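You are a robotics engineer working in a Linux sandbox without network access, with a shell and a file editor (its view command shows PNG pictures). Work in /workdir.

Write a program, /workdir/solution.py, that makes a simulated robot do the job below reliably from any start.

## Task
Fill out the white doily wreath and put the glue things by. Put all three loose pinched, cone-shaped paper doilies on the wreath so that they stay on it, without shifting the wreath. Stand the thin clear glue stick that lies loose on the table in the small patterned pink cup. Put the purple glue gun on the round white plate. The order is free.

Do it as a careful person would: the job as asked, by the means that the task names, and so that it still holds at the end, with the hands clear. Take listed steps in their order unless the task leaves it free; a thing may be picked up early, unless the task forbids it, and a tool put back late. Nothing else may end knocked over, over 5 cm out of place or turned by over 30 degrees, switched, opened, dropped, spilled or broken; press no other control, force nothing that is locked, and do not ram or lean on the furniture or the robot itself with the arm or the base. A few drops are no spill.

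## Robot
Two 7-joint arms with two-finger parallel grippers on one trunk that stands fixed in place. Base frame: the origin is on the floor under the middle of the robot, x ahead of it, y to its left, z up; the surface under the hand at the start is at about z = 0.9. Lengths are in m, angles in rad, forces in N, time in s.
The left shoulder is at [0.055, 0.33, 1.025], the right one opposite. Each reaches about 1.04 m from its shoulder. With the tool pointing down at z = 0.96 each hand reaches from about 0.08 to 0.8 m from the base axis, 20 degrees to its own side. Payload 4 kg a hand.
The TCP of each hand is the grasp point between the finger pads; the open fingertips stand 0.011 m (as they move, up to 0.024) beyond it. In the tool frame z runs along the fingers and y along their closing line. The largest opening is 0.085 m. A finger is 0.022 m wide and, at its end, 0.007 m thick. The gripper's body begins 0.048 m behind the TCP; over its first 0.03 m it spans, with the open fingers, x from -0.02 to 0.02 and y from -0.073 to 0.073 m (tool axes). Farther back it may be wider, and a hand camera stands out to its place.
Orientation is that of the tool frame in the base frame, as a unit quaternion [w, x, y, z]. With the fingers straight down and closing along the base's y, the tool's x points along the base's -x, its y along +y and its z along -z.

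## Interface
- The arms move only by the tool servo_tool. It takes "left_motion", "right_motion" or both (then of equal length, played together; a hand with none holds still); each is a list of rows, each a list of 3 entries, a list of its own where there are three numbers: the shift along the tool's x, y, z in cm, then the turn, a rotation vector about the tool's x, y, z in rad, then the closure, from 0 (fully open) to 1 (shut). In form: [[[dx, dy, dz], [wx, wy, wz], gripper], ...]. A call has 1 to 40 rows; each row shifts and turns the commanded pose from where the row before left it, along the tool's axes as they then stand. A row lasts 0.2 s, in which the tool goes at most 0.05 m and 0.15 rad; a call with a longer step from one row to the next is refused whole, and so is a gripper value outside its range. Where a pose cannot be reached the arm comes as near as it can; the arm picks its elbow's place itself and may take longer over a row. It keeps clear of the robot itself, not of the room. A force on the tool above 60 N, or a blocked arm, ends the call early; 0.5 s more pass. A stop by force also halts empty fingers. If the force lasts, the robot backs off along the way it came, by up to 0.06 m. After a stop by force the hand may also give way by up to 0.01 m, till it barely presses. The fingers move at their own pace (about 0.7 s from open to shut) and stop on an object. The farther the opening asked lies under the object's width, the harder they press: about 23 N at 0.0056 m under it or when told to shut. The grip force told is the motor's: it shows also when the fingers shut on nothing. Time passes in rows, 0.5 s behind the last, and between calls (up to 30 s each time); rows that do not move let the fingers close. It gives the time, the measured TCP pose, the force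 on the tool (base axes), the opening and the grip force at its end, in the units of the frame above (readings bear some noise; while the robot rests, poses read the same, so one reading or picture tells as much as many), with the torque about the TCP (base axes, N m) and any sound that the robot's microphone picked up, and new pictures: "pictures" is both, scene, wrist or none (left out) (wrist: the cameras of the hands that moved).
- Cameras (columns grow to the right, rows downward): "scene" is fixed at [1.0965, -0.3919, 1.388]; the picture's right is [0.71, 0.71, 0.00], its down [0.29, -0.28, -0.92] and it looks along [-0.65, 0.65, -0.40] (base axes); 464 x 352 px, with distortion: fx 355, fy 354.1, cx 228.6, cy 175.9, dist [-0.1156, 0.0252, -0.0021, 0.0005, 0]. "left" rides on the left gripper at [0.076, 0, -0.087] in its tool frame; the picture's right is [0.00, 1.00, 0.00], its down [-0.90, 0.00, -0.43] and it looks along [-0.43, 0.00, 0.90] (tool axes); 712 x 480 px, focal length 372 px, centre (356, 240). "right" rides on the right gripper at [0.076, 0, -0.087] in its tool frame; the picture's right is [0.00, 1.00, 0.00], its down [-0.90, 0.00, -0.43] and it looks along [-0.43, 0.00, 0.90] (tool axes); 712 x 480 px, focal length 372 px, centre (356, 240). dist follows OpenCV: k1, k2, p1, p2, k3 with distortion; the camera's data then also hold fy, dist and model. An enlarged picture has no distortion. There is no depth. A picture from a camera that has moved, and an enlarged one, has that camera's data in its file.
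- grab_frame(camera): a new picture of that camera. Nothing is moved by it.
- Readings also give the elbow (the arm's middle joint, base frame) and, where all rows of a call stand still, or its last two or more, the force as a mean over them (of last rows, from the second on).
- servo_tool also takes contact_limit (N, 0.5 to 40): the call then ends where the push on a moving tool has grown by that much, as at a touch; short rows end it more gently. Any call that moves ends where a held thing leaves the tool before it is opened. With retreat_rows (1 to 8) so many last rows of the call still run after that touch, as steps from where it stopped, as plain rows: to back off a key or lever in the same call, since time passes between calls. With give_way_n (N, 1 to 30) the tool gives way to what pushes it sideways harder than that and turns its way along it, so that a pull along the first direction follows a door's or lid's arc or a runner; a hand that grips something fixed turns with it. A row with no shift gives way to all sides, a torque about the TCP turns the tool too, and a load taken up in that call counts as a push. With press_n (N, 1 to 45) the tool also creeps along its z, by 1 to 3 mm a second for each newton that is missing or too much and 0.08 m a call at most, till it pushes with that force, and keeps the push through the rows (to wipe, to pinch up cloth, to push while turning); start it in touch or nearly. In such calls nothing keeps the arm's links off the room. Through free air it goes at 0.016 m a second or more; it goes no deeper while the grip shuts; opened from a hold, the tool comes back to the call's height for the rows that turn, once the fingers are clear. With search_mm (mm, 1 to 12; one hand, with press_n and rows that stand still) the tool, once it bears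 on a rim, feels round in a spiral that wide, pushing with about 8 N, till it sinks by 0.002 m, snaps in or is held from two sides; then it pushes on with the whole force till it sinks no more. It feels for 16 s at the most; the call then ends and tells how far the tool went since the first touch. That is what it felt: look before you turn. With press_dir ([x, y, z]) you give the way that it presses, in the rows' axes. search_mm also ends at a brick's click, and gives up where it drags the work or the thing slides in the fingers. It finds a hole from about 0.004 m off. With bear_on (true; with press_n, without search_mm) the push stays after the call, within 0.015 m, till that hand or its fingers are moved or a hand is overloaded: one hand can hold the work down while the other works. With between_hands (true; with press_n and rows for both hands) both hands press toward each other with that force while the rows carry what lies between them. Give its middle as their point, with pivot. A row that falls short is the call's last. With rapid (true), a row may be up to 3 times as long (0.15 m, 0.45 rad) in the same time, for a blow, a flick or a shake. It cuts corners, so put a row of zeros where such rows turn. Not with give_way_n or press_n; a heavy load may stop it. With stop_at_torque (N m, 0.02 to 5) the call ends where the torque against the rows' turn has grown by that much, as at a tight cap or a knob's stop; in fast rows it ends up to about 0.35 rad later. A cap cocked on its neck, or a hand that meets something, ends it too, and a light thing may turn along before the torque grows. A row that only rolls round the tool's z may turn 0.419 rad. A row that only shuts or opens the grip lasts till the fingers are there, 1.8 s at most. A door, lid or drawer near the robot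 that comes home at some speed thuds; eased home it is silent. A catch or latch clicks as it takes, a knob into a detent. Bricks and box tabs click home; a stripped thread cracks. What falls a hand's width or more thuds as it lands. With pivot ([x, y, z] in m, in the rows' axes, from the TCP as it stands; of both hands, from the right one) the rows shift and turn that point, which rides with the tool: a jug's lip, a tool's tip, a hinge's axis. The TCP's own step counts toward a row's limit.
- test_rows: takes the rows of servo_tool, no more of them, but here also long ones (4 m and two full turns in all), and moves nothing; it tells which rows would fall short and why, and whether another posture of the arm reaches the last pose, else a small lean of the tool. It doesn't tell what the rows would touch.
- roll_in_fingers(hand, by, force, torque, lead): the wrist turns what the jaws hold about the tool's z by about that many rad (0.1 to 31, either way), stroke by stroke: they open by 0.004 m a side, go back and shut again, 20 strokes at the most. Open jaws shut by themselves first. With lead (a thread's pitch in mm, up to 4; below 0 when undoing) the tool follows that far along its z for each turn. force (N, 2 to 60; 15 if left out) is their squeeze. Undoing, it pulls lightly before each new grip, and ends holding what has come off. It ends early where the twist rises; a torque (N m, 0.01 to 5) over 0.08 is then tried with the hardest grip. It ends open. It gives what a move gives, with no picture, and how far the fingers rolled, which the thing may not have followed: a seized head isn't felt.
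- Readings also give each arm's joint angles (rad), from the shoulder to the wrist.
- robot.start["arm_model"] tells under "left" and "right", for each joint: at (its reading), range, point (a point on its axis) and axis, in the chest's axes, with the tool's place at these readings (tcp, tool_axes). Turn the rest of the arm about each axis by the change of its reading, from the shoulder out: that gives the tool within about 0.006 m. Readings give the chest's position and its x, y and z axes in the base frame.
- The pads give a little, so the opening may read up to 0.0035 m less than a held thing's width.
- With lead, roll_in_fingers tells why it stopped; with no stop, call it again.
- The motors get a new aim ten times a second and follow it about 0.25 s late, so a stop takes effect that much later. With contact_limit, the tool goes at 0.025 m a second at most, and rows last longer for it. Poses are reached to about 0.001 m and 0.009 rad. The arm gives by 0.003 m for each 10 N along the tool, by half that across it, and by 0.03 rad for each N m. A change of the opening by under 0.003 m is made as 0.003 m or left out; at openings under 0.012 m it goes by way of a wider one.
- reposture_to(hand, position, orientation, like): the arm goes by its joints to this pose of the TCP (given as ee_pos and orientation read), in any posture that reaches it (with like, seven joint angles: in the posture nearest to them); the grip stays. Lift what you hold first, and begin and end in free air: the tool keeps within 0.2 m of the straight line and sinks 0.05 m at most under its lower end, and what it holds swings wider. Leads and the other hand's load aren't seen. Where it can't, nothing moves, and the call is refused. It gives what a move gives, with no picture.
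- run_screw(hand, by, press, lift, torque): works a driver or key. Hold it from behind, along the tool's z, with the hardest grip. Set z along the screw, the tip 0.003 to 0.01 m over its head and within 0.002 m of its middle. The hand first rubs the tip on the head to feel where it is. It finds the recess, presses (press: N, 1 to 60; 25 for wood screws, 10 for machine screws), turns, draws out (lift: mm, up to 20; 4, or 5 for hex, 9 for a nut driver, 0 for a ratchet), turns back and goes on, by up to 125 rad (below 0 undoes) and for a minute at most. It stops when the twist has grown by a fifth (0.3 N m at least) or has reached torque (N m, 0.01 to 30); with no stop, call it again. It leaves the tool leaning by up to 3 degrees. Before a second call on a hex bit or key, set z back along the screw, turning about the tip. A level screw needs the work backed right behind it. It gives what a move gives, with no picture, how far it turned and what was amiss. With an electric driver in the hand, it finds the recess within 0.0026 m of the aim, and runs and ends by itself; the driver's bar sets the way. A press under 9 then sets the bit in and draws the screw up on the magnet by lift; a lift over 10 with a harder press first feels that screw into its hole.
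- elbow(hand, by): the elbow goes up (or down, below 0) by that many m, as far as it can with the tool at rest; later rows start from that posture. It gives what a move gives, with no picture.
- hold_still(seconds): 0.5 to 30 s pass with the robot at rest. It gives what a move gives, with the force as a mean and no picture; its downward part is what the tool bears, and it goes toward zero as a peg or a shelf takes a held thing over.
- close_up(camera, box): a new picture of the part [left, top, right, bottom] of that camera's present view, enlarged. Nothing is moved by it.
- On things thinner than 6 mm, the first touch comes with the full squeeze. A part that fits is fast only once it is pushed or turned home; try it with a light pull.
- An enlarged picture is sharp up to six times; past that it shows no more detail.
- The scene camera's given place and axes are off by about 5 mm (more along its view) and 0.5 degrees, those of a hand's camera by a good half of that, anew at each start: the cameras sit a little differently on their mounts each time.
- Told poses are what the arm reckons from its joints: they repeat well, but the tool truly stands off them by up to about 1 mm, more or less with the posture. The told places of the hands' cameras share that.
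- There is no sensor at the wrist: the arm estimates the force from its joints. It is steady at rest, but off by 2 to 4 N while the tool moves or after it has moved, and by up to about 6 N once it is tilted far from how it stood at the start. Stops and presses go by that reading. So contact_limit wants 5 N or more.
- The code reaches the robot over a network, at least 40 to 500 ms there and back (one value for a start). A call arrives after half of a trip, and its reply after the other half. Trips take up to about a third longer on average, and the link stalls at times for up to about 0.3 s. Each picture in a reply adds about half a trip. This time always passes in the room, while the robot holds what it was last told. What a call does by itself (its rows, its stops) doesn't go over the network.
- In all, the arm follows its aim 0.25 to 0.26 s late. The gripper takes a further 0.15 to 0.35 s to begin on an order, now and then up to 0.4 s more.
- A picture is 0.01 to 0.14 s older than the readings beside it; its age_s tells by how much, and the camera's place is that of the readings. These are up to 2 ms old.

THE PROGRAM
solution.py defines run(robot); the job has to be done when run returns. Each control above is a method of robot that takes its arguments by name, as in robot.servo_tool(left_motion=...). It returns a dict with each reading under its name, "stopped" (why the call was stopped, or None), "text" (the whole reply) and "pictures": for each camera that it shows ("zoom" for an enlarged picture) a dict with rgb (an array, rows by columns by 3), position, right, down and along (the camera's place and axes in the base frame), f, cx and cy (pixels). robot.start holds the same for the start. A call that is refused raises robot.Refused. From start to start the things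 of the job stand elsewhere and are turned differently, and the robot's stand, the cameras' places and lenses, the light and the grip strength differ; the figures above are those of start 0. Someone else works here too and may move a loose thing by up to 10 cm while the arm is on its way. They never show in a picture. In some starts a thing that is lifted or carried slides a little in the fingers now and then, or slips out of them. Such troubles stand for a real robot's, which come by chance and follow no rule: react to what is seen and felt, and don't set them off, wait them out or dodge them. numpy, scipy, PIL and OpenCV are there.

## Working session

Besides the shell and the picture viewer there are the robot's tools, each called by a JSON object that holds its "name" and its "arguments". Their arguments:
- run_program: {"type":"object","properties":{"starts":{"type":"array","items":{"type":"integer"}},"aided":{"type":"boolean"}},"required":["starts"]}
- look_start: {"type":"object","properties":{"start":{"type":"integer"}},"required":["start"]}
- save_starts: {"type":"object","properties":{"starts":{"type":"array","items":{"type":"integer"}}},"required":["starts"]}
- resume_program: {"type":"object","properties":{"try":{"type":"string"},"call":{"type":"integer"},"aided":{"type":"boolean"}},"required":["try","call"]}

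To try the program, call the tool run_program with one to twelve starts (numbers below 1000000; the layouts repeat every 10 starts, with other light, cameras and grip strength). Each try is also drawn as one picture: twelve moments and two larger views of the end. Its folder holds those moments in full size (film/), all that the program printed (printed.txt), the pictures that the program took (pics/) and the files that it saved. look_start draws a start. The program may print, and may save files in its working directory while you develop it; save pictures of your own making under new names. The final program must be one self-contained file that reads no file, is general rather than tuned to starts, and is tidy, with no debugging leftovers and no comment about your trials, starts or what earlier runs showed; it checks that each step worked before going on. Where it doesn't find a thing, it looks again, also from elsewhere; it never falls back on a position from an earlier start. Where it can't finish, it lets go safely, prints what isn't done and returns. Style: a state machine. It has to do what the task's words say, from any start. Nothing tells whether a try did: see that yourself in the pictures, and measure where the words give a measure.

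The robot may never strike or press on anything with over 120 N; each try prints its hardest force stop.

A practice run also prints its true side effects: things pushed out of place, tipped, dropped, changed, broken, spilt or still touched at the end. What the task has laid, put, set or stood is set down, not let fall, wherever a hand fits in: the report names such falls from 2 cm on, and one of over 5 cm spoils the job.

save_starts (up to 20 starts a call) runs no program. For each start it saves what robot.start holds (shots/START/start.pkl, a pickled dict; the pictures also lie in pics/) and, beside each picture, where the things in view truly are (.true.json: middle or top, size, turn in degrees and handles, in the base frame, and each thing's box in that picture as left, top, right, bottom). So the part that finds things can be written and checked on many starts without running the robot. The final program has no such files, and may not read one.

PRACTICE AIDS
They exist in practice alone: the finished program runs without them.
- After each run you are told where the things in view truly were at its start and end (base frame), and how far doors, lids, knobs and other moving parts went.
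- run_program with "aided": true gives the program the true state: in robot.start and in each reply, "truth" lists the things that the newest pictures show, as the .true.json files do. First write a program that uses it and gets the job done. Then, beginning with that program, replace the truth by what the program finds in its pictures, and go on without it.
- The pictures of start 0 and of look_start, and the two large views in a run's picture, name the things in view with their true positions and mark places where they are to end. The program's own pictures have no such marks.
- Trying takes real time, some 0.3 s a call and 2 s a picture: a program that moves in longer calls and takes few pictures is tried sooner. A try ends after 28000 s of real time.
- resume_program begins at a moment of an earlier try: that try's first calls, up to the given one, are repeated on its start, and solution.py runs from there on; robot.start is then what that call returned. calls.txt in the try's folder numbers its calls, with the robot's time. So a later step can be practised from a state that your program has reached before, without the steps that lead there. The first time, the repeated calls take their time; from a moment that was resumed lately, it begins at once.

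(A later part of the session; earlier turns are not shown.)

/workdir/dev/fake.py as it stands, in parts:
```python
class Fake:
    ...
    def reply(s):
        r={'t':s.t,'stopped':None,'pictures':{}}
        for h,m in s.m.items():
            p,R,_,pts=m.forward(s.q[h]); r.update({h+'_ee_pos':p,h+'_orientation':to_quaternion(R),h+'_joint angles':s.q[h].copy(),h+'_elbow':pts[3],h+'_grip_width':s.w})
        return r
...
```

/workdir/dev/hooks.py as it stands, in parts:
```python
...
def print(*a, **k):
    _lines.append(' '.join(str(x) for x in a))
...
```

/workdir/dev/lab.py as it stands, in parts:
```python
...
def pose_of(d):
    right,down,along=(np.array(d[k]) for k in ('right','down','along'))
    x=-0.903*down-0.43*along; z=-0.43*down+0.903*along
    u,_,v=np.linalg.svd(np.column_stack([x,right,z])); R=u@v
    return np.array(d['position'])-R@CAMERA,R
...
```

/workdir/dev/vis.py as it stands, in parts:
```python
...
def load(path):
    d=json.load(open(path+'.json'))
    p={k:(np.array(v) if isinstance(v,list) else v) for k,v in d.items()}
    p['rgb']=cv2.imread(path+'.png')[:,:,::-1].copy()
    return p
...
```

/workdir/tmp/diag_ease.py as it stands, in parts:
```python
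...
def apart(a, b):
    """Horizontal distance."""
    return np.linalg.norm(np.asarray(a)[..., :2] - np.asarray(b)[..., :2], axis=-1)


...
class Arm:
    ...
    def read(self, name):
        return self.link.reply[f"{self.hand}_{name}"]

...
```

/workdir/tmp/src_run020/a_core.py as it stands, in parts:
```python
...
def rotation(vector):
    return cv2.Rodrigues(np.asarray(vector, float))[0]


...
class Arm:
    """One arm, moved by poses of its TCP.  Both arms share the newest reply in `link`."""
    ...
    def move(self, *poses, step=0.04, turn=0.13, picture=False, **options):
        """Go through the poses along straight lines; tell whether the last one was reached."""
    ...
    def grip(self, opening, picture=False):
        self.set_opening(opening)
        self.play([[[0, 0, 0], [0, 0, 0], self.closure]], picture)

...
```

```bash
cd /workdir && cp tmp/solution_run020.py solution.py; for d in $(ls -d runs/03[4-9]*); do echo $d; cat $d/printed.txt | head -50; done
```

```text
runs/034_start76
stuck at [0.639 0.457 1.137] stopped in row 34 (left hand): the arm was blocked; the commanded pose is now the measured one 0.0017
    stop [ 0.002  0.001 -0.001] [2.1, -3.5, -0.7] 0.0017 : the force on the tool changed by as much
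    stop [ 0.002  0.002 -0.001] [2.7, -3.5, -0.1] 0.0017 : the force on the tool changed by as much
    stop [ 0.002  0.002 -0.001] [0.9, -2.1, 0.0] 0.0017 : the force on the tool changed by as much
    stop [ 0.002  0.002 -0.001] [-0.1, -2.4, -0.3] 0.0017 : the force on the tool changed by as much
    stop [ 0.002  0.002 -0.001] [0.4, -2.0, -1.0] 0.0017 : the force on the tool changed by as much
    stop [ 0.002  0.002 -0.001] [2.4, -1.8, -0.4] 0.0017 : the force on the tool changed by as much
    stop [ 0.002  0.002 -0.001] [-0.4, -2.5, -0.3] 0.0017 : the force on the tool changed by as much
    stop [ 0.002  0.002 -0.001] [1.8, -2.0, 0.1] 0.0017 : the force on the tool changed by as much
    stop [ 0.002  0.002 -0.001] [0.4, -2.7, 0.0] 0.0017 : the force on the tool changed by as much
    stop [ 0.002  0.002 -0.001] [1.1, -3.0, 0.4] 0.0017 : the force on the tool changed by as much
    stop [ 0.002  0.002 -0.001] [2.1, -2.9, 0.8] 0.0017 : the force on the tool changed by as much
    stop [ 0.002  0.003 -0.002] [0.7, -1.9, 0.2] 0.0017 : the force on the tool changed by as much
    stop [ 0.002  0.003 -0.002] [0.6, -2.4, -1.1] 0.0017 : the force on the tool changed by as much
    stop [ 0.002  0.003 -0.002] [1.2, -0.9, 0.1] 0.0017 : the force on the tool changed by as much
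    stop [ 0.002  0.003 -0.002] [0.4, -2.5, -0.4] 0.0017 : the force on the tool changed by as much
    stop [ 0.002  0.003 -0.002] [1.7, -1.9, -0.9] 0.0017 : the force on the tool changed by as much
    stop [ 0.002  0.003 -0.002] [-0.7, -2.5, -0.3] 0.0017 : the force on the tool changed by as much
    stop [ 0.002  0.004 -0.002] [-0.2, -2.0, 0.0] 0.0017 : the force on the tool changed by as much
    stop [ 0.002  0.005 -0.002] [1.7, -2.3, -0.4] 0.0017 : the force on the tool changed by as much
    stop [ 0.001  0.004 -0.002] [0.4, -2.3, -0.5] 0.0017 : the force on the tool changed by as much
    stop [ 0.001  0.004 -0.002] [1.6, -1.9, -0.6] 0.0017 : the force on the tool changed by as much
    stop [ 0.002  0.005 -0.003] [-0.9, -1.6, -1.1] 0.0017 : the force on the tool changed by as much
    stop [ 0.001  0.005 -0.004] [-0.9, -1.9, -0.2] 0.0017 : the force on the tool changed by as much
    stop [ 0.002  0.006 -0.003] [0.8, -2.7, 1.1] 0.0017 : the force on the tool changed by as much
    stop [ 0.001  0.007 -0.004] [1.4, -2.5, 0.8] 0.0017 : the force on the tool changed by as much
goal 0 calls 25 t 39 0.0017
    stop [-0.001  0.005 -0.004] [-0.8, 0.9, -0.9] 0.0017 : the force on the tool changed by as much
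    stop [-0.001  0.004 -0.004] [-2.5, 2.6, -1.9] 0.0017 : the force on the tool changed by as much
    stop [-0.002  0.001 -0.005] [-0.5, 0.3, -0.4] 0.0017 : the force on the tool changed by as much
    stop [-0.003 -0.001 -0.007] [-3.9, -0.4, -1.5] 0.0017 : the force on the tool changed by as much
    stop [-0.003 -0.002 -0.007] [-1.5, 1.2, -2.6] 0.0017 : the force on the tool changed by as much
    stop [-0.003 -0.004 -0.008] [-2.7, 1.2, -1.7] 0.0017 : the force on the tool changed by as much
    stop [-0.003 -0.005 -0.007] [-0.9, 0.9, -1.0] 0.0017 : the force on the tool changed by as much
    stop [-0.003 -0.006 -0.006] [-3.3, 2.1, -2.3] 0.0017 : the force on the tool changed by as much
    stop [-0.002 -0.007 -0.007] [-3.5, 0.9, -1.7] 0.0017 : the force on the tool changed by as much
    stop [-0.003 -0.009 -0.006] [-2.2, 1.3, -2.3] 0.0017 : the force on the tool changed by as much
    stop [-0.003 -0.01  -0.007] [-2.1, 2.7, -2.0] 0.0017 : the force on the tool changed by as much
    stop [-0.003 -0.012 -0.007] [-2.6, 2.7, -2.0] 0.0017 : the force on the tool changed by as much
    stop [-0.003 -0.014 -0.008] [-0.8, 2.6, -1.5] 0.0017 : the force on the tool changed by as much
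    stop [-0.003 -0.015 -0.007] [-1.0, 3.3, -1.4] 0.0017 : the force on the tool changed by as much
    stop [-0.003 -0.016 -0.007] [-2.0, 2.2, -0.7] 0.0017 : the force on the tool changed by as much
    stop [-0.003 -0.018 -0.007] [-1.6, 2.3, -1.7] 0.0017 : the force on the tool changed by as much
    stop [-0.003 -0.019 -0.008] [-2.1, 2.2, -2.8] 0.0017 : the force on the tool changed by as much
    stop [-0.004 -0.022 -0.008] [-1.0, 0.4, -0.5] 0.0017 : the force on the tool changed by as much
    stop [-0.005 -0.024 -0.01 ] [-0.9, 3.3, -2.4] 0.0017 : the force on the tool changed by as much
    stop [-0.004 -0.025 -0.009] [-1.6, 2.8, -0.5] 0.0017 : the force on the tool changed by as much
    stop [-0.005 -0.027 -0.009] [-3.2, 2.6, -2.2] 0.0017 : the force on the tool changed by as much
    stop [-0.004 -0.028 -0.01 ] [-3.0, 1.2, -1.3] 0.0017 : the force on the tool changed by as much
    stop [-0.005 -0.029 -0.008] [-4.6, 3.2, -1.7] 0.0017 : the force on the tool changed by as much
runs/035_start78
stuck at [ 0.58  -0.006  1.106] stopped in row 13 (left hand): the arm was blocked; the commanded pose is now the measured one 0.0017
    stop [-0.  0.  0.] [0.2, -0.7, 0.2] 0.0017 : the force on the tool changed by as much
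    stop [0. 0. 0.] [2.5, -0.3, 0.7] 0.0017 : the force on the tool changed by as much
    stop [-0.  0.  0.] [1.6, 0.5, 0.1] 0.0017 : the force on the tool changed by as much
    stop [-0.  0. -0.] [0.4, 0.2, -0.4] 0.0017 : the force on the tool changed by as much
    stop [-0.  0. -0.] [2.0, 0.1, 1.2] 0.0017 : the force on the tool changed by as much
    stop [-0.001 -0.     0.   ] [0.7, -0.6, 1.8] 0.0017 : the force on the tool changed by as much
    stop [-0.001 -0.     0.   ] [-0.1, 0.1, 1.1] 0.0017 : the force on the tool changed by as much
    stop [-0.001 -0.    -0.   ] [0.3, -1.0, 0.6] 0.0017 : the force on the tool changed by as much
    stop [-0.  0.  0.] [0.6, -2.3, 0.6] 0.0017 : the force on the tool changed by as much
    stop [-0.  0.  0.] [0.7, -0.7, 0.8] 0.0017 : the force on the tool changed by as much
    stop [-0.  0.  0.] [1.1, -0.8, 2.4] 0.0017 : the force on the tool changed by as much
    stop [-0.  0.  0.] [-0.3, -1.2, 1.3] 0.0017 : the force on the tool changed by as much
    stop [-0.  0. -0.] [1.5, -0.9, 0.8] 0.0017 : the force on the tool changed by as much
    stop [-0.001 -0.    -0.   ] [-0.4, -1.5, 0.2] 0.0017 : the force on the tool changed by as much
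    stop [-0.001  0.     0.   ] [0.8, -1.6, 0.6] 0.0017 : the force on the tool changed by as much
    stop [-0.  0.  0.] [0.1, -2.0, 1.0] 0.0017 : the force on the tool changed by as much
    stop [-0.  0.  0.] [2.3, -1.2, 2.3] 0.0017 : the force on the tool changed by as much
    stop [-0.001  0.     0.   ] [1.7, -0.2, 2.4] 0.0017 : the force on the tool changed by as much
    stop [-0.  0.  0.] [1.6, -0.8, 1.4] 0.0017 : the force on the tool changed by as much
    stop [-0.  0.  0.] [0.4, -0.6, 1.1] 0.0017 : the force on the tool changed by as much
    stop [-0.  0.  0.] [3.0, 0.3, 2.0] 0.0017 : the force on the tool changed by as much
    stop [-0.001  0.     0.   ] [0.4, -1.8, 2.6] 0.0017 : the force on the tool changed by as much
    stop [-0.001  0.     0.   ] [0.3, -1.5, 1.6] 0.0017 : the force on the tool changed by as much
    stop [-0.001  0.     0.   ] [0.9, -1.5, 1.2] 0.0017 : the force on the tool changed by as much
    stop [-0.001  0.     0.   ] [0.8, -0.7, 1.4] 0.0017 : the force on the tool changed by as much
goal 0 calls 25 t 35 0.0017
    stop [-0. -0. -0.] [-1.1, -0.2, 0.6] 0.0017 : the force on the tool changed by as much
    stop [-0.001 -0.001 -0.001] [-2.1, 0.2, 0.5] 0.0017 : the force on the tool changed by as much
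    stop [-0.001 -0.002 -0.002] [-2.3, 0.5, -0.7] 0.0017 : the force on the tool changed by as much
    stop [-0.001 -0.002 -0.002] [-2.6, 1.0, 0.8] 0.0017 : the force on the tool changed by as much
    stop [-0.002 -0.003 -0.002] [-2.1, 0.1, 0.4] 0.0017 : the force on the tool changed by as much
    stop [-0.002 -0.004 -0.002] [-2.6, 0.1, -0.4] 0.0017 : the force on the tool changed by as much
    stop [-0.002 -0.004 -0.002] [-2.2, 0.9, -1.0] 0.0017 : the force on the tool changed by as much
    stop [-0.002 -0.005 -0.002] [-2.6, 1.3, 0.9] 0.0017 : the force on the tool changed by as much
    stop [-0.002 -0.005 -0.002] [-3.4, 2.7, -1.3] 0.0017 : the force on the tool changed by as much
    stop [-0.002 -0.007 -0.002] [-3.5, 1.1, 1.0] 0.0017 : the force on the tool changed by as much
    stop [-0.002 -0.009 -0.002] [-1.3, 2.0, -0.6] 0.0017 : the force on the tool changed by as much
    stop [-0.002 -0.012 -0.003] [-2.1, 1.4, -1.4] 0.0017 : the force on the tool changed by as much
    stop [-0.001 -0.015 -0.003] [-1.3, 1.3, -1.4] 0.0017 : the force on the tool changed by as much
    stop [-0.002 -0.02  -0.003] [-2.0, 0.4, 0.3] 0.0017 : the force on the tool changed by as much
    stop [-0.001 -0.024 -0.004] [-2.2, 0.6, 0.5] 0.0017 : the force on the tool changed by as much
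    stop [-0.003 -0.028 -0.005] [-0.6, -0.8, 1.0] 0.0017 : the force on the tool changed by as much
    stop [-0.003 -0.033 -0.006] [-0.8, -0.2, 2.0] 0.0017 : the force on the tool changed by as much
    stop [-0.002 -0.036 -0.006] [-0.6, 0.5, 0.0] 0.0017 : the force on the tool changed by as much
    stop [-0.003 -0.042 -0.009] [1.3, -1.9, 0.7] 0.0017 : the force on the tool changed by as much
    stop [-0.004 -0.048 -0.011] [-0.2, -0.4, 0.6] 0.0017 : the force on the tool changed by as much
    stop [-0.006 -0.054 -0.013] [-0.1, 0.5, -0.2] 0.0017 : the force on the tool changed by as much
    stop [-0.005 -0.057 -0.013] [-0.4, 0.0, 0.5] 0.0017 : the force on the tool changed by as much
    stop [-0.005 -0.06  -0.013] [-2.7, 0.9, -0.3] 0.0017 : the force on the tool changed by as much
```

```bash
cd /workdir && cat src/a_core.py > tmp/diag_free.py && cat >> tmp/diag_free.py <<'EOF'


def run(robot):
    link = SimpleNamespace(robot=robot, reply=robot.start)
    arm = Arm(link, "left")
    arm.closure = 1.0
    def rel():
        r = robot.grab_frame(camera="scene")
        d = max((t for t in r["truth"] if t["name"] == "pinched doily"), key=lambda t: t["centre"][2])
        return np.round((np.array(d["centre"]) - arm.position) @ arm.frame * 1000), d["centre"]
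    def free(tag):
        p, R = arm.pose
        ok = arm.move((p + [0, -0.025, 0], R), step=0.01, contact_limit=8)
        print(tag, "FREE" if ok else "stuck", arm.width, *rel(), "t %.0f" % link.reply["t"])
        return ok
    def twist(a):
        p, R = arm.pose
        arm.move((p, R @ rotation([0, 0, a])), turn=0.05, stop_at_torque=1.0)
    def along(v, limit):
        p, R = arm.pose
        arm.move((p + R @ np.array(v), R), step=0.002, contact_limit=limit)
        print("   moved", np.round((arm.position - p) @ R * 1000), (arm.stopped or "")[28:50])
    def regrip(o):
        arm.grip(o); print("   open", arm.width, *rel()); arm.grip(0)
    actions = dict(twist=lambda: twist(0.25), untwist=lambda: twist(-0.25), pull=lambda: along([0, 0, -0.01], 35),
                   push=lambda: along([0, 0, 0.01], 35), side=lambda: along([0.01, 0, 0], 35),
                   pry=lambda: along([0, 0.01, 0], 30), regrip=lambda: regrip(0.012))
    if free("start"): return
    for name in ORDER:
        actions[name]()
        if free(name): return
EOF
cp tmp/diag_free.py solution.py; echo 'ORDER = ["twist", "untwist", "side", "push", "pull", "pry", "regrip", "regrip"]' >> solution.py
```

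```text
(no output)
```

{"name": "resume_program", "arguments": {"try": "021_start76", "call": 70, "aided": true}}

```text
start 76: the program ran to its end; ended at 244 s after 30 calls; force stops 0; side effects: cone is still touched; picture: runs/036_start76/film.png
truly, at the start (base frame, m): pinched doily middle [0.633, 0.048, 0.919], its own corners [[0.605, 0.024, 0.962], [0.608, 0.092, 0.921], [0.619, 0.102, 0.906], [0.598, 0.022, 0.954]], 33% lying open; doily wreath middle [0.643, 0.341, 0.958], turned 0.0 degrees; pinched doily middle [0.6, -0.055, 0.922], its own corners [[0.566, -0.006, 0.932], [0.584, -0.1, 0.942], [0.584, -0.108, 0.929], [0.57, -0.009, 0.942]], 24% lying open; pinched doily middle [0.758, 0.048, 0.917], its own corners [[0.787, 0.021, 0.951], [0.717, 0.015, 0.906], [0.706, 0.026, 0.913], [0.799, 0.02, 0.942]], 32% lying open; glue stick middle [0.244, 0.126, 0.903], turned 100.0 degrees; candle cup top [0.245, -0.056, 0.904], turned 140.0 degrees; hot glue gun middle [0.278, 0.328, 0.92], turned -40.0 degrees; side plate middle [0.43, 0.06, 0.91], turned 0.0 degrees; glue stick in the gun middle [0.275, 0.33, 0.969], slid to 0.0 (shut 0.0, open 0.036); small cup middle [0.245, -0.056, 0.935], turned 140.0 degrees; bare foam ring middle [0.35, -0.24, 0.913], turned 0.0 degrees
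truly, at the end (base frame, m): pinched doily middle [0.637, 0.456, 1.081], its own corners [[0.607, 0.429, 1.122], [0.608, 0.497, 1.073], [0.622, 0.507, 1.053], [0.597, 0.431, 1.107]], 31% lying open; doily wreath middle [0.643, 0.341, 0.958], turned 0.0 degrees; pinched doily middle [0.6, -0.055, 0.922], its own corners [[0.566, -0.006, 0.932], [0.584, -0.1, 0.942], [0.584, -0.108, 0.929], [0.57, -0.009, 0.942]], 24% lying open; pinched doily middle [0.758, 0.048, 0.917], its own corners [[0.787, 0.021, 0.951], [0.717, 0.015, 0.906], [0.706, 0.026, 0.913], [0.799, 0.02, 0.942]], 32% lying open; glue stick middle [0.244, -0.057, 0.955], turned -151.0 degrees; candle cup top [0.245, -0.056, 0.904], turned 140.0 degrees; hot glue gun middle [0.278, 0.328, 0.92], turned -40.0 degrees; side plate middle [0.43, 0.06, 0.91], turned 0.0 degrees; spare ribbon middle [0.405, -0.43, 0.9], its own corners [[0.584, -0.454, 0.9], [0.585, -0.416, 0.9], [0.226, -0.406, 0.9], [0.225, -0.444, 0.9]], 100% lying open; glue drip tile middle [0.385, -0.53, 0.903], turned 0.0 degrees; coral ribbon spool middle [0.255, -0.535, 0.913], turned 30.0 degrees; bare foam ring middle [0.35, -0.24, 0.913], turned 0.0 degrees; wooden craft stick middle [0.54, -0.5, 0.901], turned -2.0 degrees; wooden craft stick middle [0.54, -0.527, 0.901], turned 0.0 degrees; jar of pearl beads middle [0.46, -0.65, 0.935], turned 0.0 degrees; wooden craft stick middle [0.54, -0.554, 0.901], turned 2.0 degrees
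truly, parts that move: glue stick in the gun slides from 0 (shut) to 36 (open) mm: 0 at the start, 0 to 0 on the way, 0 at the end
start stuck 0.0017 [-10. -26.  45.] [0.625, 0.461, 1.084] t 205
twist stuck 0.0017 [-10. -25.  45.] [0.631, 0.465, 1.084] t 210
untwist stuck 0.0017 [-10. -25.  45.] [0.626, 0.459, 1.085] t 215
   moved [10.  1. -0.] 
side stuck 0.0017 [-11. -25.  45.] [0.633, 0.462, 1.085] t 219
   moved [ 0.  0. 10.] 
push stuck 0.0017 [-11. -25.  45.] [0.634, 0.457, 1.074] t 223
   moved [  2.   1. -12.] 
pull stuck 0.0017 [-11. -25.  45.] [0.632, 0.458, 1.084] t 227
   moved [ 3.  2. -1.] 
pry stuck 0.0017 [-12. -25.  45.] [0.633, 0.456, 1.085] t 231
   open 0.0123 [ -7. -22.  49.] [0.639, 0.454, 1.082]
regrip stuck 0.0017 [ -7. -25.  47.] [0.637, 0.457, 1.083] t 237
   open 0.0123 [ -3. -20.  51.] [0.644, 0.454, 1.08]
regrip stuck 0.0017 [ -5. -24.  48.] [0.637, 0.456, 1.081] t 243
```

```bash
cd /workdir && cp tmp/solution_run020.py solution.py
```

```text
(no output)
```

```bash
cd /workdir && cat > tmp/b5.py <<'EOF'
exec(open('/workdir/dev/lab.py').read())
ims=[]
for d in sorted(glob.glob('/workdir/runs/0[12]*_start*')):
    name=os.path.basename(d); n=int(name.split('start')[1]); r=int(name[:3])
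    if n%10 not in (6,8) or r>21 or r<13: continue
    for f in sorted(glob.glob(d+'/pics/*_left.json')):
        j=json.load(open(f))
        if 'right' not in j: continue
        p,R=pose_of(j)
        if p[2]<0.99 and apart(p,[0.633,0.048])<0.04:
            print(name,os.path.basename(f)[:3],np.round(p,3),'z',np.round(R[:,2],2),'y',np.round(R[:,1],2))
EOF
python3 tmp/b5.py
```

```text
013_start18 090 [0.607 0.026 0.955] z [ 0.22  0.13 -0.97] y [0.84 0.49 0.26]
013_start8 088 [0.643 0.04  0.967] z [ 0.13 -0.22 -0.97] y [ 0.49 -0.84  0.25]
014_start6 162 [0.606 0.025 0.953] z [ 0.23  0.13 -0.97] y [0.83 0.49 0.26]
015_start26 090 [0.637 0.033 0.968] z [ 0.13 -0.23 -0.96] y [ 0.48 -0.84  0.26]
015_start28 088 [0.644 0.041 0.969] z [ 0.13 -0.22 -0.97] y [ 0.48 -0.84  0.26]
016_start16 087 [0.61  0.028 0.964] z [-0.07 -0.25 -0.97] y [-0.25 -0.93  0.26]
016_start18 088 [0.608 0.029 0.947] z [ 0.34 -0.09 -0.93] y [0.8  0.54 0.24]
018_start36 089 [0.642 0.038 0.97 ] z [ 0.35 -0.1  -0.93] y [ 0.43 -0.87  0.25]
018_start38 105 [0.607 0.023 0.956] z [ 0.23  0.13 -0.97] y [0.84 0.48 0.26]
018_start38 129 [0.633 0.075 0.95 ] z [ 0.51 -0.2  -0.84] y [ 0.52 -0.71  0.48]
019_start46 122 [0.645 0.039 0.969] z [ 0.13 -0.22 -0.97] y [ 0.48 -0.84  0.26]
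019_start48 145 [0.609 0.025 0.954] z [ 0.22  0.12 -0.97] y [0.84 0.48 0.26]
020_start56 089 [0.646 0.043 0.972] z [ 0.06 -0.25 -0.97] y [ 0.25 -0.93  0.25]
020_start58 089 [0.646 0.043 0.967] z [ 0.25  0.07 -0.97] y [ 0.26 -0.96  0.  ]
021_start66 089 [0.644 0.038 0.967] z [ 0.13 -0.23 -0.96] y [ 0.48 -0.84  0.26]
021_start68 089 [0.644 0.041 0.97 ] z [ 0.13 -0.22 -0.97] y [ 0.48 -0.84  0.26]
021_start76 089 [0.645 0.041 0.968] z [ 0.06 -0.25 -0.97] y [ 0.25 -0.93  0.26]
021_start78 089 [0.644 0.039 0.969] z [ 0.13 -0.23 -0.97] y [ 0.48 -0.84  0.26]
```

```bash
cd /workdir && for s in 021_start68 020_start58; do sed -n 64,72p runs/$s/calls.txt | awk '{printf "%s:%s ", $1, $2}'; echo; done; cat src/a_core.py > tmp/diag_pass.py && cat >> tmp/diag_pass.py <<'EOF'


def run(robot):
    link = SimpleNamespace(robot=robot, reply=robot.start)
    arm = Arm(link, "left")
    arm.closure = 1.0
    p, R = arm.pose
    t0 = link.reply["t"]
    print("from", np.round(p, 3), arm.width)
    arm.move((np.array([0.6, 0.1, 1.12]), R), step=0.018)
    rng = np.random.default_rng(2)
    widths = []
    for k in range(50):
        x, z = rng.uniform(0.5, 0.6), rng.uniform(1.10, 1.13)
        a, b = (0.12, -0.05) if k % 2 == 0 else (-0.05, 0.12)
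        ok = arm.move((np.array([x, a, z]), R), (np.array([x, b, z]), R), step=0.017)
        widths.append(int(round(arm.width * 1e4)))
        if not ok or arm.stopped:
            print("STUCK at", np.round(arm.position, 3), (arm.stopped or "")[:50])
            break
    print("passes", k + 1, "t %.0f" % (link.reply["t"] - t0), dict(Counter(widths)))
EOF
cp tmp/diag_pass.py solution.py
```

```text
64:161.9 65:163.1 66:171.8 67:173.8 68:175.3 69:177.0 70:184.3 71:188.2 72:189.6 
64:182.6 65:184.1 66:191.7 67:194.2 68:196.3 69:198.4 70:206.0 71:210.0 72:211.7 
```

{"name": "resume_program", "arguments": {"try": "021_start68", "call": 69}}

```text
start 68: the program ran to its end; ended at 339 s after 51 calls; force stops 0; side effects: cone is still touched; picture: runs/037_start68/film.png
truly, at the start (base frame, m): pinched doily middle [0.633, 0.048, 0.919], its own corners [[0.605, 0.024, 0.962], [0.608, 0.092, 0.921], [0.619, 0.102, 0.906], [0.598, 0.022, 0.954]], 33% lying open; doily wreath middle [0.643, 0.341, 0.958], turned 0.0 degrees; pinched doily middle [0.6, -0.055, 0.922], its own corners [[0.566, -0.006, 0.932], [0.584, -0.1, 0.942], [0.584, -0.108, 0.929], [0.57, -0.009, 0.942]], 24% lying open; pinched doily middle [0.758, 0.048, 0.917], its own corners [[0.787, 0.021, 0.951], [0.717, 0.015, 0.906], [0.706, 0.026, 0.913], [0.799, 0.02, 0.942]], 32% lying open; glue stick middle [0.244, 0.126, 0.903], turned 100.0 degrees; candle cup top [0.258, 0.009, 0.904], turned 60.0 degrees; hot glue gun middle [0.278, 0.328, 0.92], turned -40.0 degrees; side plate middle [0.43, 0.06, 0.91], turned 0.0 degrees; glue stick in the gun middle [0.275, 0.33, 0.969], slid to 0.0 (shut 0.0, open 0.036); small cup middle [0.258, 0.009, 0.935], turned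 60.0 degrees; bare foam ring middle [0.35, -0.24, 0.913], turned 0.0 degrees
truly, at the end (base frame, m): pinched doily middle [0.501, 0.125, 1.054], its own corners [[0.479, 0.103, 1.103], [0.471, 0.166, 1.048], [0.482, 0.174, 1.025], [0.466, 0.104, 1.09]], 29% lying open; doily wreath middle [0.643, 0.341, 0.958], turned 0.0 degrees; pinched doily middle [0.6, -0.055, 0.922], its own corners [[0.566, -0.006, 0.932], [0.584, -0.1, 0.942], [0.584, -0.108, 0.929], [0.57, -0.009, 0.942]], 24% lying open; pinched doily middle [0.758, 0.048, 0.917], its own corners [[0.787, 0.021, 0.951], [0.717, 0.015, 0.906], [0.706, 0.026, 0.913], [0.799, 0.02, 0.942]], 32% lying open; glue stick middle [0.258, 0.004, 0.955], turned -170.0 degrees; candle cup top [0.258, 0.009, 0.904], turned 60.0 degrees; hot glue gun middle [0.278, 0.328, 0.92], turned -40.0 degrees; side plate middle [0.43, 0.06, 0.91], turned 0.0 degrees; spare ribbon middle [0.405, -0.43, 0.9], its own corners [[0.584, -0.454, 0.9], [0.585, -0.416, 0.9], [0.226, -0.406, 0.9], [0.225, -0.444, 0.9]], 100% lying open; small cup middle [0.258, 0.009, 0.935], turned 60.0 degrees; glue drip tile middle [0.385, -0.53, 0.903], turned 0.0 degrees; coral ribbon spool middle [0.255, -0.535, 0.913], turned 30.0 degrees; glue stick in the gun middle [0.275, 0.33, 0.969], slid to 0.0 (shut 0.0, open 0.036); bare foam ring middle [0.35, -0.24, 0.913], turned 0.0 degrees; wooden craft stick middle [0.54, -0.5, 0.901], turned -2.0 degrees; wooden craft stick middle [0.54, -0.527, 0.901], turned 0.0 degrees
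truly, parts that move: glue stick in the gun slides from 0 (shut) to 36 (open) mm: 0 at the start, 0 to 0 on the way, 0 at the end
from [0.644 0.041 1.03 ] 0.0016
passes 50 t 162 {16: 50}
```

```bash
cd /workdir && cp tmp/solution_run020.py solution.py
```

```text
(no output)
```

```bash
cd /workdir && cat src/a_core.py > tmp/diag_drag.py && cat >> tmp/diag_drag.py <<'EOF'


def run(robot):
    link = SimpleNamespace(robot=robot, reply=robot.start)
    arm = Arm(link, "left")
    arm.closure = 1.0
    def show(tag):
        r = robot.grab_frame(camera="scene")
        d = max((t for t in r["truth"] if t["name"] == "pinched doily"), key=lambda t: t["centre"][2])
        w = [t["centre"] for t in r["truth"] if t["name"] == "doily wreath"]
        print(tag, "t %.0f" % link.reply["t"], np.round(arm.position, 3), arm.width, arm.read("contact_force"), d["centre"], w, (arm.stopped or "")[28:48])
    p, R = arm.pose
    for goal in ([0.64, 0.40, 1.13], [0.645, 0.49, 1.10], [0.65, 0.495, 1.056]):
        for k in range(6):
            ok = arm.move((np.array(goal), R), step=0.0015, turn=0.01, contact_limit=30)
            if ok or k == 5: show("goal calls %d" % (k + 1)); break
    link.reply = robot.hold_still(seconds=3); show("held")
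    arm.grip(0.034); show("open")
    arm.move((arm.position - 0.07 * R[:, 2], R), step=0.015); show("back")
    for s in (10, 30):
        link.reply = robot.hold_still(seconds=s); show("later")
EOF
cp tmp/diag_drag.py solution.py
```

```text
(no output)
```

{"name": "resume_program", "arguments": {"try": "021_start76", "call": 70, "aided": true}}

```text
start 76: the program ran to its end; ended at 345 s after 30 calls; force stops 0; side effects: none; picture: runs/038_start76/film.png
truly, at the start (base frame, m): pinched doily middle [0.633, 0.048, 0.919], its own corners [[0.605, 0.024, 0.962], [0.608, 0.092, 0.921], [0.619, 0.102, 0.906], [0.598, 0.022, 0.954]], 33% lying open; doily wreath middle [0.643, 0.341, 0.958], turned 0.0 degrees; pinched doily middle [0.6, -0.055, 0.922], its own corners [[0.566, -0.006, 0.932], [0.584, -0.1, 0.942], [0.584, -0.108, 0.929], [0.57, -0.009, 0.942]], 24% lying open; pinched doily middle [0.758, 0.048, 0.917], its own corners [[0.787, 0.021, 0.951], [0.717, 0.015, 0.906], [0.706, 0.026, 0.913], [0.799, 0.02, 0.942]], 32% lying open; glue stick middle [0.244, 0.126, 0.903], turned 100.0 degrees; candle cup top [0.245, -0.056, 0.904], turned 140.0 degrees; hot glue gun middle [0.278, 0.328, 0.92], turned -40.0 degrees; side plate middle [0.43, 0.06, 0.91], turned 0.0 degrees; glue stick in the gun middle [0.275, 0.33, 0.969], slid to 0.0 (shut 0.0, open 0.036); small cup middle [0.245, -0.056, 0.935], turned 140.0 degrees; bare foam ring middle [0.35, -0.24, 0.913], turned 0.0 degrees
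truly, at the end (base frame, m): pinched doily middle [0.686, 0.411, 1.032], its own corners [[0.643, 0.405, 1.07], [0.671, 0.455, 1.012], [0.69, 0.456, 0.995], [0.637, 0.404, 1.055]], 26% lying open; doily wreath middle [0.643, 0.341, 0.958], turned 0.0 degrees; pinched doily middle [0.6, -0.055, 0.922], its own corners [[0.566, -0.006, 0.932], [0.584, -0.1, 0.942], [0.584, -0.108, 0.929], [0.57, -0.009, 0.942]], 24% lying open; pinched doily middle [0.758, 0.048, 0.917], its own corners [[0.787, 0.021, 0.951], [0.717, 0.015, 0.906], [0.706, 0.026, 0.913], [0.799, 0.02, 0.942]], 32% lying open; glue stick middle [0.244, -0.057, 0.955], turned -151.0 degrees; candle cup top [0.245, -0.056, 0.904], turned 140.0 degrees; hot glue gun middle [0.278, 0.328, 0.92], turned -40.0 degrees; side plate middle [0.43, 0.06, 0.91], turned 0.0 degrees; spare ribbon middle [0.405, -0.43, 0.9], its own corners [[0.584, -0.454, 0.9], [0.585, -0.416, 0.9], [0.226, -0.406, 0.9], [0.225, -0.444, 0.9]], 100% lying open; glue drip tile middle [0.385, -0.53, 0.903], turned 0.0 degrees; coral ribbon spool middle [0.255, -0.535, 0.913], turned 30.0 degrees; bare foam ring middle [0.35, -0.24, 0.913], turned 0.0 degrees; wooden craft stick middle [0.54, -0.5, 0.901], turned -2.0 degrees; wooden craft stick middle [0.54, -0.527, 0.901], turned 0.0 degrees; jar of pearl beads middle [0.46, -0.65, 0.935], turned 0.0 degrees; wooden craft stick middle [0.54, -0.554, 0.901], turned 2.0 degrees
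truly, parts that move: glue stick in the gun slides from 0 (shut) to 36 (open) mm: 0 at the start, 0 to 0 on the way, 0 at the end
goal calls 5 t 227 [0.638 0.403 1.129] 0.0017 [-11.6, 20.0, -8.0] [0.624, 0.407, 1.081] [[0.643, 0.341, 0.958]] 
goal calls 6 t 261 [0.664 0.419 1.127] 0.0017 [0.6, -2.9, -0.7] [0.652, 0.421, 1.077] [[0.643, 0.341, 0.958]] ): the force on the 
goal calls 6 t 292 [0.67  0.417 1.107] 0.0017 [1.0, -3.7, -0.6] [0.654, 0.419, 1.067] [[0.643, 0.341, 0.958]] ): the force on the 
held t 296 [0.67  0.418 1.107] 0.0017 [-0.4, -0.2, -1.4] [0.654, 0.421, 1.066] [[0.643, 0.341, 0.958]] 
open t 298 [0.67  0.418 1.107] 0.0344 [-0.3, -0.2, -1.4] [0.662, 0.418, 1.06] [[0.643, 0.341, 0.958]] 
back t 301 [0.659 0.435 1.174] 0.0344 [-0.7, 0.2, -1.6] [0.675, 0.415, 1.044] [[0.643, 0.341, 0.958]] 
later t 312 [0.659 0.435 1.174] 0.0344 [-1.1, 0.6, -1.7] [0.686, 0.411, 1.032] [[0.643, 0.341, 0.958]] 
later t 344 [0.659 0.435 1.174] 0.0344 [-1.1, 0.5, -1.7] [0.686, 0.411, 1.032] [[0.643, 0.341, 0.958]]
```

```bash
cd /workdir && cp tmp/solution_run020.py solution.py; cat runs/038*/printed.txt
```

```text
goal calls 5 t 227 [0.638 0.403 1.129] 0.0017 [-11.6, 20.0, -8.0] [0.624, 0.407, 1.081] [[0.643, 0.341, 0.958]] 
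goal calls 6 t 261 [0.664 0.419 1.127] 0.0017 [0.6, -2.9, -0.7] [0.652, 0.421, 1.077] [[0.643, 0.341, 0.958]] ): the force on the 
goal calls 6 t 292 [0.67  0.417 1.107] 0.0017 [1.0, -3.7, -0.6] [0.654, 0.419, 1.067] [[0.643, 0.341, 0.958]] ): the force on the 
held t 296 [0.67  0.418 1.107] 0.0017 [-0.4, -0.2, -1.4] [0.654, 0.421, 1.066] [[0.643, 0.341, 0.958]] 
open t 298 [0.67  0.418 1.107] 0.0344 [-0.3, -0.2, -1.4] [0.662, 0.418, 1.06] [[0.643, 0.341, 0.958]] 
back t 301 [0.659 0.435 1.174] 0.0344 [-0.7, 0.2, -1.6] [0.675, 0.415, 1.044] [[0.643, 0.341, 0.958]] 
later t 312 [0.659 0.435 1.174] 0.0344 [-1.1, 0.6, -1.7] [0.686, 0.411, 1.032] [[0.643, 0.341, 0.958]] 
later t 344 [0.659 0.435 1.174] 0.0344 [-1.1, 0.5, -1.7] [0.686, 0.411, 1.032] [[0.643, 0.341, 0.958]] 
```

```bash
cd /workdir && cp tmp/diag_pass.py solution.py; awk 'NR>=84 && NR<=135 {printf "%s:%.1f%s ", $1, $2-p, ($4=="servo_tool"?"":"("substr($4,1,4)")")} {p=$2}' runs/019_start48/calls.txt
```

```text
84:7.2 85:2.3 86:2.2 87:1.4 88:1.8 89:1.5 90:8.9 91:1.3 92:4.1 93:2.1 94:0.3(grab) 95:1.4 96:7.3 97:1.4 98:1.9 99:1.5 100:8.6(repo) 101:6.1 102:1.5 103:1.5 104:6.2 105:1.4 106:1.6 107:5.8 108:1.5 109:1.5 110:1.4 111:1.6 112:1.4 113:10.9 114:2.3 115:1.6 116:1.5 117:3.6 118:10.0(repo) 119:4.1 120:1.6 121:1.8 122:6.2 123:1.5 124:1.5 125:1.5 126:1.4 127:1.6 128:6.6 129:2.2 130:2.1 131:1.9 132:8.4 133:3.6 134:1.7 135:1.9 
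```

{"name": "resume_program", "arguments": {"try": "021_start78", "call": 91}}

```text
start 78: the program ran to its end; ended at 430 s after 51 calls; force stops 0; side effects: cone is still touched; picture: runs/039_start78/film.png
truly, at the start (base frame, m): pinched doily middle [0.633, 0.048, 0.919], its own corners [[0.605, 0.024, 0.962], [0.608, 0.092, 0.921], [0.619, 0.102, 0.906], [0.598, 0.022, 0.954]], 33% lying open; doily wreath middle [0.643, 0.341, 0.958], turned 0.0 degrees; pinched doily middle [0.6, -0.055, 0.922], its own corners [[0.566, -0.006, 0.932], [0.584, -0.1, 0.942], [0.584, -0.108, 0.929], [0.57, -0.009, 0.942]], 24% lying open; pinched doily middle [0.758, 0.048, 0.917], its own corners [[0.787, 0.021, 0.951], [0.717, 0.015, 0.906], [0.706, 0.026, 0.913], [0.799, 0.02, 0.942]], 32% lying open; glue stick middle [0.244, 0.126, 0.903], turned 100.0 degrees; candle cup top [0.258, 0.009, 0.904], turned 60.0 degrees; hot glue gun middle [0.278, 0.328, 0.92], turned -40.0 degrees; side plate middle [0.43, 0.06, 0.91], turned 0.0 degrees; glue stick in the gun middle [0.275, 0.33, 0.969], slid to 0.0 (shut 0.0, open 0.036); small cup middle [0.258, 0.009, 0.935], turned 60.0 degrees; bare foam ring middle [0.35, -0.24, 0.913], turned 0.0 degrees
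truly, at the end (base frame, m): pinched doily middle [0.639, 0.362, 0.954], its own corners [[0.633, 0.348, 0.996], [0.641, 0.402, 0.984], [0.651, 0.411, 0.972], [0.617, 0.343, 0.995]], 30% lying open; doily wreath middle [0.635, 0.351, 0.958], turned 1.0 degrees; pinched doily middle [0.525, 0.117, 1.066], its own corners [[0.496, 0.171, 1.08], [0.51, 0.07, 1.087], [0.511, 0.062, 1.074], [0.499, 0.167, 1.09]], 26% lying open; pinched doily middle [0.758, 0.048, 0.917], its own corners [[0.787, 0.021, 0.951], [0.717, 0.015, 0.906], [0.706, 0.026, 0.913], [0.799, 0.02, 0.942]], 32% lying open; glue stick middle [0.258, 0.001, 0.955], turned -69.0 degrees; candle cup top [0.258, 0.009, 0.904], turned 60.0 degrees; hot glue gun middle [0.278, 0.328, 0.92], turned -40.0 degrees; side plate middle [0.43, 0.06, 0.91], turned 0.0 degrees; spare ribbon middle [0.405, -0.43, 0.9], its own corners [[0.584, -0.454, 0.9], [0.585, -0.416, 0.9], [0.226, -0.406, 0.9], [0.225, -0.444, 0.9]], 100% lying open; small cup middle [0.258, 0.009, 0.935], turned 60.0 degrees; glue drip tile middle [0.385, -0.53, 0.903], turned 0.0 degrees; coral ribbon spool middle [0.255, -0.535, 0.913], turned 30.0 degrees; glue stick in the gun middle [0.275, 0.33, 0.969], slid to 0.0 (shut 0.0, open 0.036); bare foam ring middle [0.35, -0.24, 0.913], turned 0.0 degrees; wooden craft stick middle [0.54, -0.5, 0.901], turned -2.0 degrees; wooden craft stick middle [0.54, -0.527, 0.901], turned 0.0 degrees
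truly, parts that move: glue stick in the gun slides from 0 (shut) to 36 (open) mm: 0 at the start, 0 to 0 on the way, 0 at the end
from [ 0.594 -0.052  1.025] 0.0017
passes 50 t 172 {17: 50}
```

```bash
cd /workdir && grep -h "lay_doily" runs/01[3-8]*/log.txt | grep '\] #' | awk '{print $NF}' | sort | uniq -c; grep -h "lay_doily" runs/01[3-8]*/log.txt | head -3; cat > solution.py <<'EOF'
def run(robot):
    print(robot.start["left_grip_width"], robot.start["left_gripper_force"], [robot.hold_still(seconds=1.0)["left_grip_width"] for _ in range(16)])
EOF
```

```text
      1 0.0011
      1 0.0013
     26 0.0015
     62 0.0016
     32 0.0017
      6 0.0018
[307] #114 lay_doily [0.643 0.092 1.03 ] 0.0017
[355] #131 lay_doily [ 0.592 -0.002  1.024] 0.0017
[421] #154 lay_doily [0.777 0.11  1.028] 0.0017
```

{"name": "resume_program", "arguments": {"try": "021_start78", "call": 69}}

```text
start 78: the program ran to its end; ended at 218 s after 16 calls; force stops 0; side effects: cone is still touched; picture: runs/040_start78/film.png
truly, at the start (base frame, m): pinched doily middle [0.633, 0.048, 0.919], its own corners [[0.605, 0.024, 0.962], [0.608, 0.092, 0.921], [0.619, 0.102, 0.906], [0.598, 0.022, 0.954]], 33% lying open; doily wreath middle [0.643, 0.341, 0.958], turned 0.0 degrees; pinched doily middle [0.6, -0.055, 0.922], its own corners [[0.566, -0.006, 0.932], [0.584, -0.1, 0.942], [0.584, -0.108, 0.929], [0.57, -0.009, 0.942]], 24% lying open; pinched doily middle [0.758, 0.048, 0.917], its own corners [[0.787, 0.021, 0.951], [0.717, 0.015, 0.906], [0.706, 0.026, 0.913], [0.799, 0.02, 0.942]], 32% lying open; glue stick middle [0.244, 0.126, 0.903], turned 100.0 degrees; candle cup top [0.258, 0.009, 0.904], turned 60.0 degrees; hot glue gun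 middle [0.278, 0.328, 0.92], turned -40.0 degrees; side plate middle [0.43, 0.06, 0.91], turned 0.0 degrees; glue stick in the gun middle [0.275, 0.33, 0.969], slid to 0.0 (shut 0.0, open 0.036); small cup middle [0.258, 0.009, 0.935], turned 60.0 degrees; bare foam ring middle [0.35, -0.24, 0.913], turned 0.0 degrees
truly, at the end (base frame, m): pinched doily middle [0.63, 0.044, 0.976], its own corners [[0.607, 0.023, 1.025], [0.601, 0.085, 0.97], [0.612, 0.092, 0.946], [0.595, 0.024, 1.012]], 29% lying open; doily wreath middle [0.643, 0.341, 0.958], turned 0.0 degrees; pinched doily middle [0.6, -0.055, 0.922], its own corners [[0.566, -0.006, 0.932], [0.584, -0.1, 0.942], [0.584, -0.108, 0.929], [0.57, -0.009, 0.942]], 24% lying open; pinched doily middle [0.758, 0.048, 0.917], its own corners [[0.787, 0.021, 0.951], [0.717, 0.015, 0.906], [0.706, 0.026, 0.913], [0.799, 0.02, 0.942]], 32% lying open; glue stick middle [0.258, 0.001, 0.955], turned -69.0 degrees; candle cup top [0.258, 0.009, 0.904], turned 60.0 degrees; hot glue gun middle [0.278, 0.328, 0.92], turned -40.0 degrees; side plate middle [0.43, 0.06, 0.91], turned 0.0 degrees; spare ribbon middle [0.405, -0.43, 0.9], its own corners [[0.584, -0.454, 0.9], [0.585, -0.416, 0.9], [0.226, -0.406, 0.9], [0.225, -0.444, 0.9]], 100% lying open; glue drip tile middle [0.385, -0.53, 0.903], turned 0.0 degrees; coral ribbon spool middle [0.255, -0.535, 0.913], turned 30.0 degrees; bare foam ring middle [0.35, -0.24, 0.913], turned 0.0 degrees; wooden craft stick middle [0.54, -0.5, 0.901], turned -2.0 degrees; wooden craft stick middle [0.54, -0.527, 0.901], turned 0.0 degrees; jar of pearl beads middle [0.46, -0.65, 0.935], turned 0.0 degrees; wooden craft stick middle [0.54, -0.554, 0.901], turned 2.0 degrees
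truly, parts that move: glue stick in the gun slides from 0 (shut) to 36 (open) mm: 0 at the start, 0 to 0 on the way, 0 at the end
0.0017 26.9 [0.0017, 0.0017, 0.0017, 0.0017, 0.0017, 0.0017, 0.0017, 0.0017, 0.0017, 0.0017, 0.0017, 0.0017, 0.0017, 0.0017, 0.0017, 0.0017]
```

{"name": "resume_program", "arguments": {"try": "021_start76", "call": 69}}

```text
start 76: the program ran to its end; ended at 226 s after 16 calls; force stops 0; side effects: cone is still touched; picture: runs/041_start76/film.png
truly, at the start (base frame, m): pinched doily middle [0.633, 0.048, 0.919], its own corners [[0.605, 0.024, 0.962], [0.608, 0.092, 0.921], [0.619, 0.102, 0.906], [0.598, 0.022, 0.954]], 33% lying open; doily wreath middle [0.643, 0.341, 0.958], turned 0.0 degrees; pinched doily middle [0.6, -0.055, 0.922], its own corners [[0.566, -0.006, 0.932], [0.584, -0.1, 0.942], [0.584, -0.108, 0.929], [0.57, -0.009, 0.942]], 24% lying open; pinched doily middle [0.758, 0.048, 0.917], its own corners [[0.787, 0.021, 0.951], [0.717, 0.015, 0.906], [0.706, 0.026, 0.913], [0.799, 0.02, 0.942]], 32% lying open; glue stick middle [0.244, 0.126, 0.903], turned 100.0 degrees; candle cup top [0.245, -0.056, 0.904], turned 140.0 degrees; hot glue gun middle [0.278, 0.328, 0.92], turned -40.0 degrees; side plate middle [0.43, 0.06, 0.91], turned 0.0 degrees; glue stick in the gun middle [0.275, 0.33, 0.969], slid to 0.0 (shut 0.0, open 0.036); small cup middle [0.245, -0.056, 0.935], turned 140.0 degrees; bare foam ring middle [0.35, -0.24, 0.913], turned 0.0 degrees
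truly, at the end (base frame, m): pinched doily middle [0.631, 0.049, 0.978], its own corners [[0.604, 0.035, 1.027], [0.614, 0.097, 0.972], [0.626, 0.101, 0.949], [0.592, 0.039, 1.014]], 29% lying open; doily wreath middle [0.643, 0.341, 0.958], turned 0.0 degrees; pinched doily middle [0.6, -0.055, 0.922], its own corners [[0.566, -0.006, 0.932], [0.584, -0.1, 0.942], [0.584, -0.108, 0.929], [0.57, -0.009, 0.942]], 24% lying open; pinched doily middle [0.758, 0.048, 0.917], its own corners [[0.787, 0.021, 0.951], [0.717, 0.015, 0.906], [0.706, 0.026, 0.913], [0.799, 0.02, 0.942]], 32% lying open; glue stick middle [0.244, -0.057, 0.955], turned -151.0 degrees; candle cup top [0.245, -0.056, 0.904], turned 140.0 degrees; hot glue gun middle [0.278, 0.328, 0.92], turned -40.0 degrees; side plate middle [0.43, 0.06, 0.91], turned 0.0 degrees; spare ribbon middle [0.405, -0.43, 0.9], its own corners [[0.584, -0.454, 0.9], [0.585, -0.416, 0.9], [0.226, -0.406, 0.9], [0.225, -0.444, 0.9]], 100% lying open; glue drip tile middle [0.385, -0.53, 0.903], turned 0.0 degrees; coral ribbon spool middle [0.255, -0.535, 0.913], turned 30.0 degrees; bare foam ring middle [0.35, -0.24, 0.913], turned 0.0 degrees; wooden craft stick middle [0.54, -0.5, 0.901], turned -2.0 degrees; wooden craft stick middle [0.54, -0.527, 0.901], turned 0.0 degrees; jar of pearl beads middle [0.46, -0.65, 0.935], turned 0.0 degrees; wooden craft stick middle [0.54, -0.554, 0.901], turned 2.0 degrees
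truly, parts that move: glue stick in the gun slides from 0 (shut) to 36 (open) mm: 0 at the start, 0 to 0 on the way, 0 at the end
0.0017 41.4 [0.0017, 0.0017, 0.0017, 0.0017, 0.0017, 0.0017, 0.0017, 0.0017, 0.0017, 0.0017, 0.0017, 0.0017, 0.0017, 0.0017, 0.0017, 0.0017]
```

```bash
cd /workdir && cp tmp/solution_run020.py solution.py
```

```text
(no output)
```

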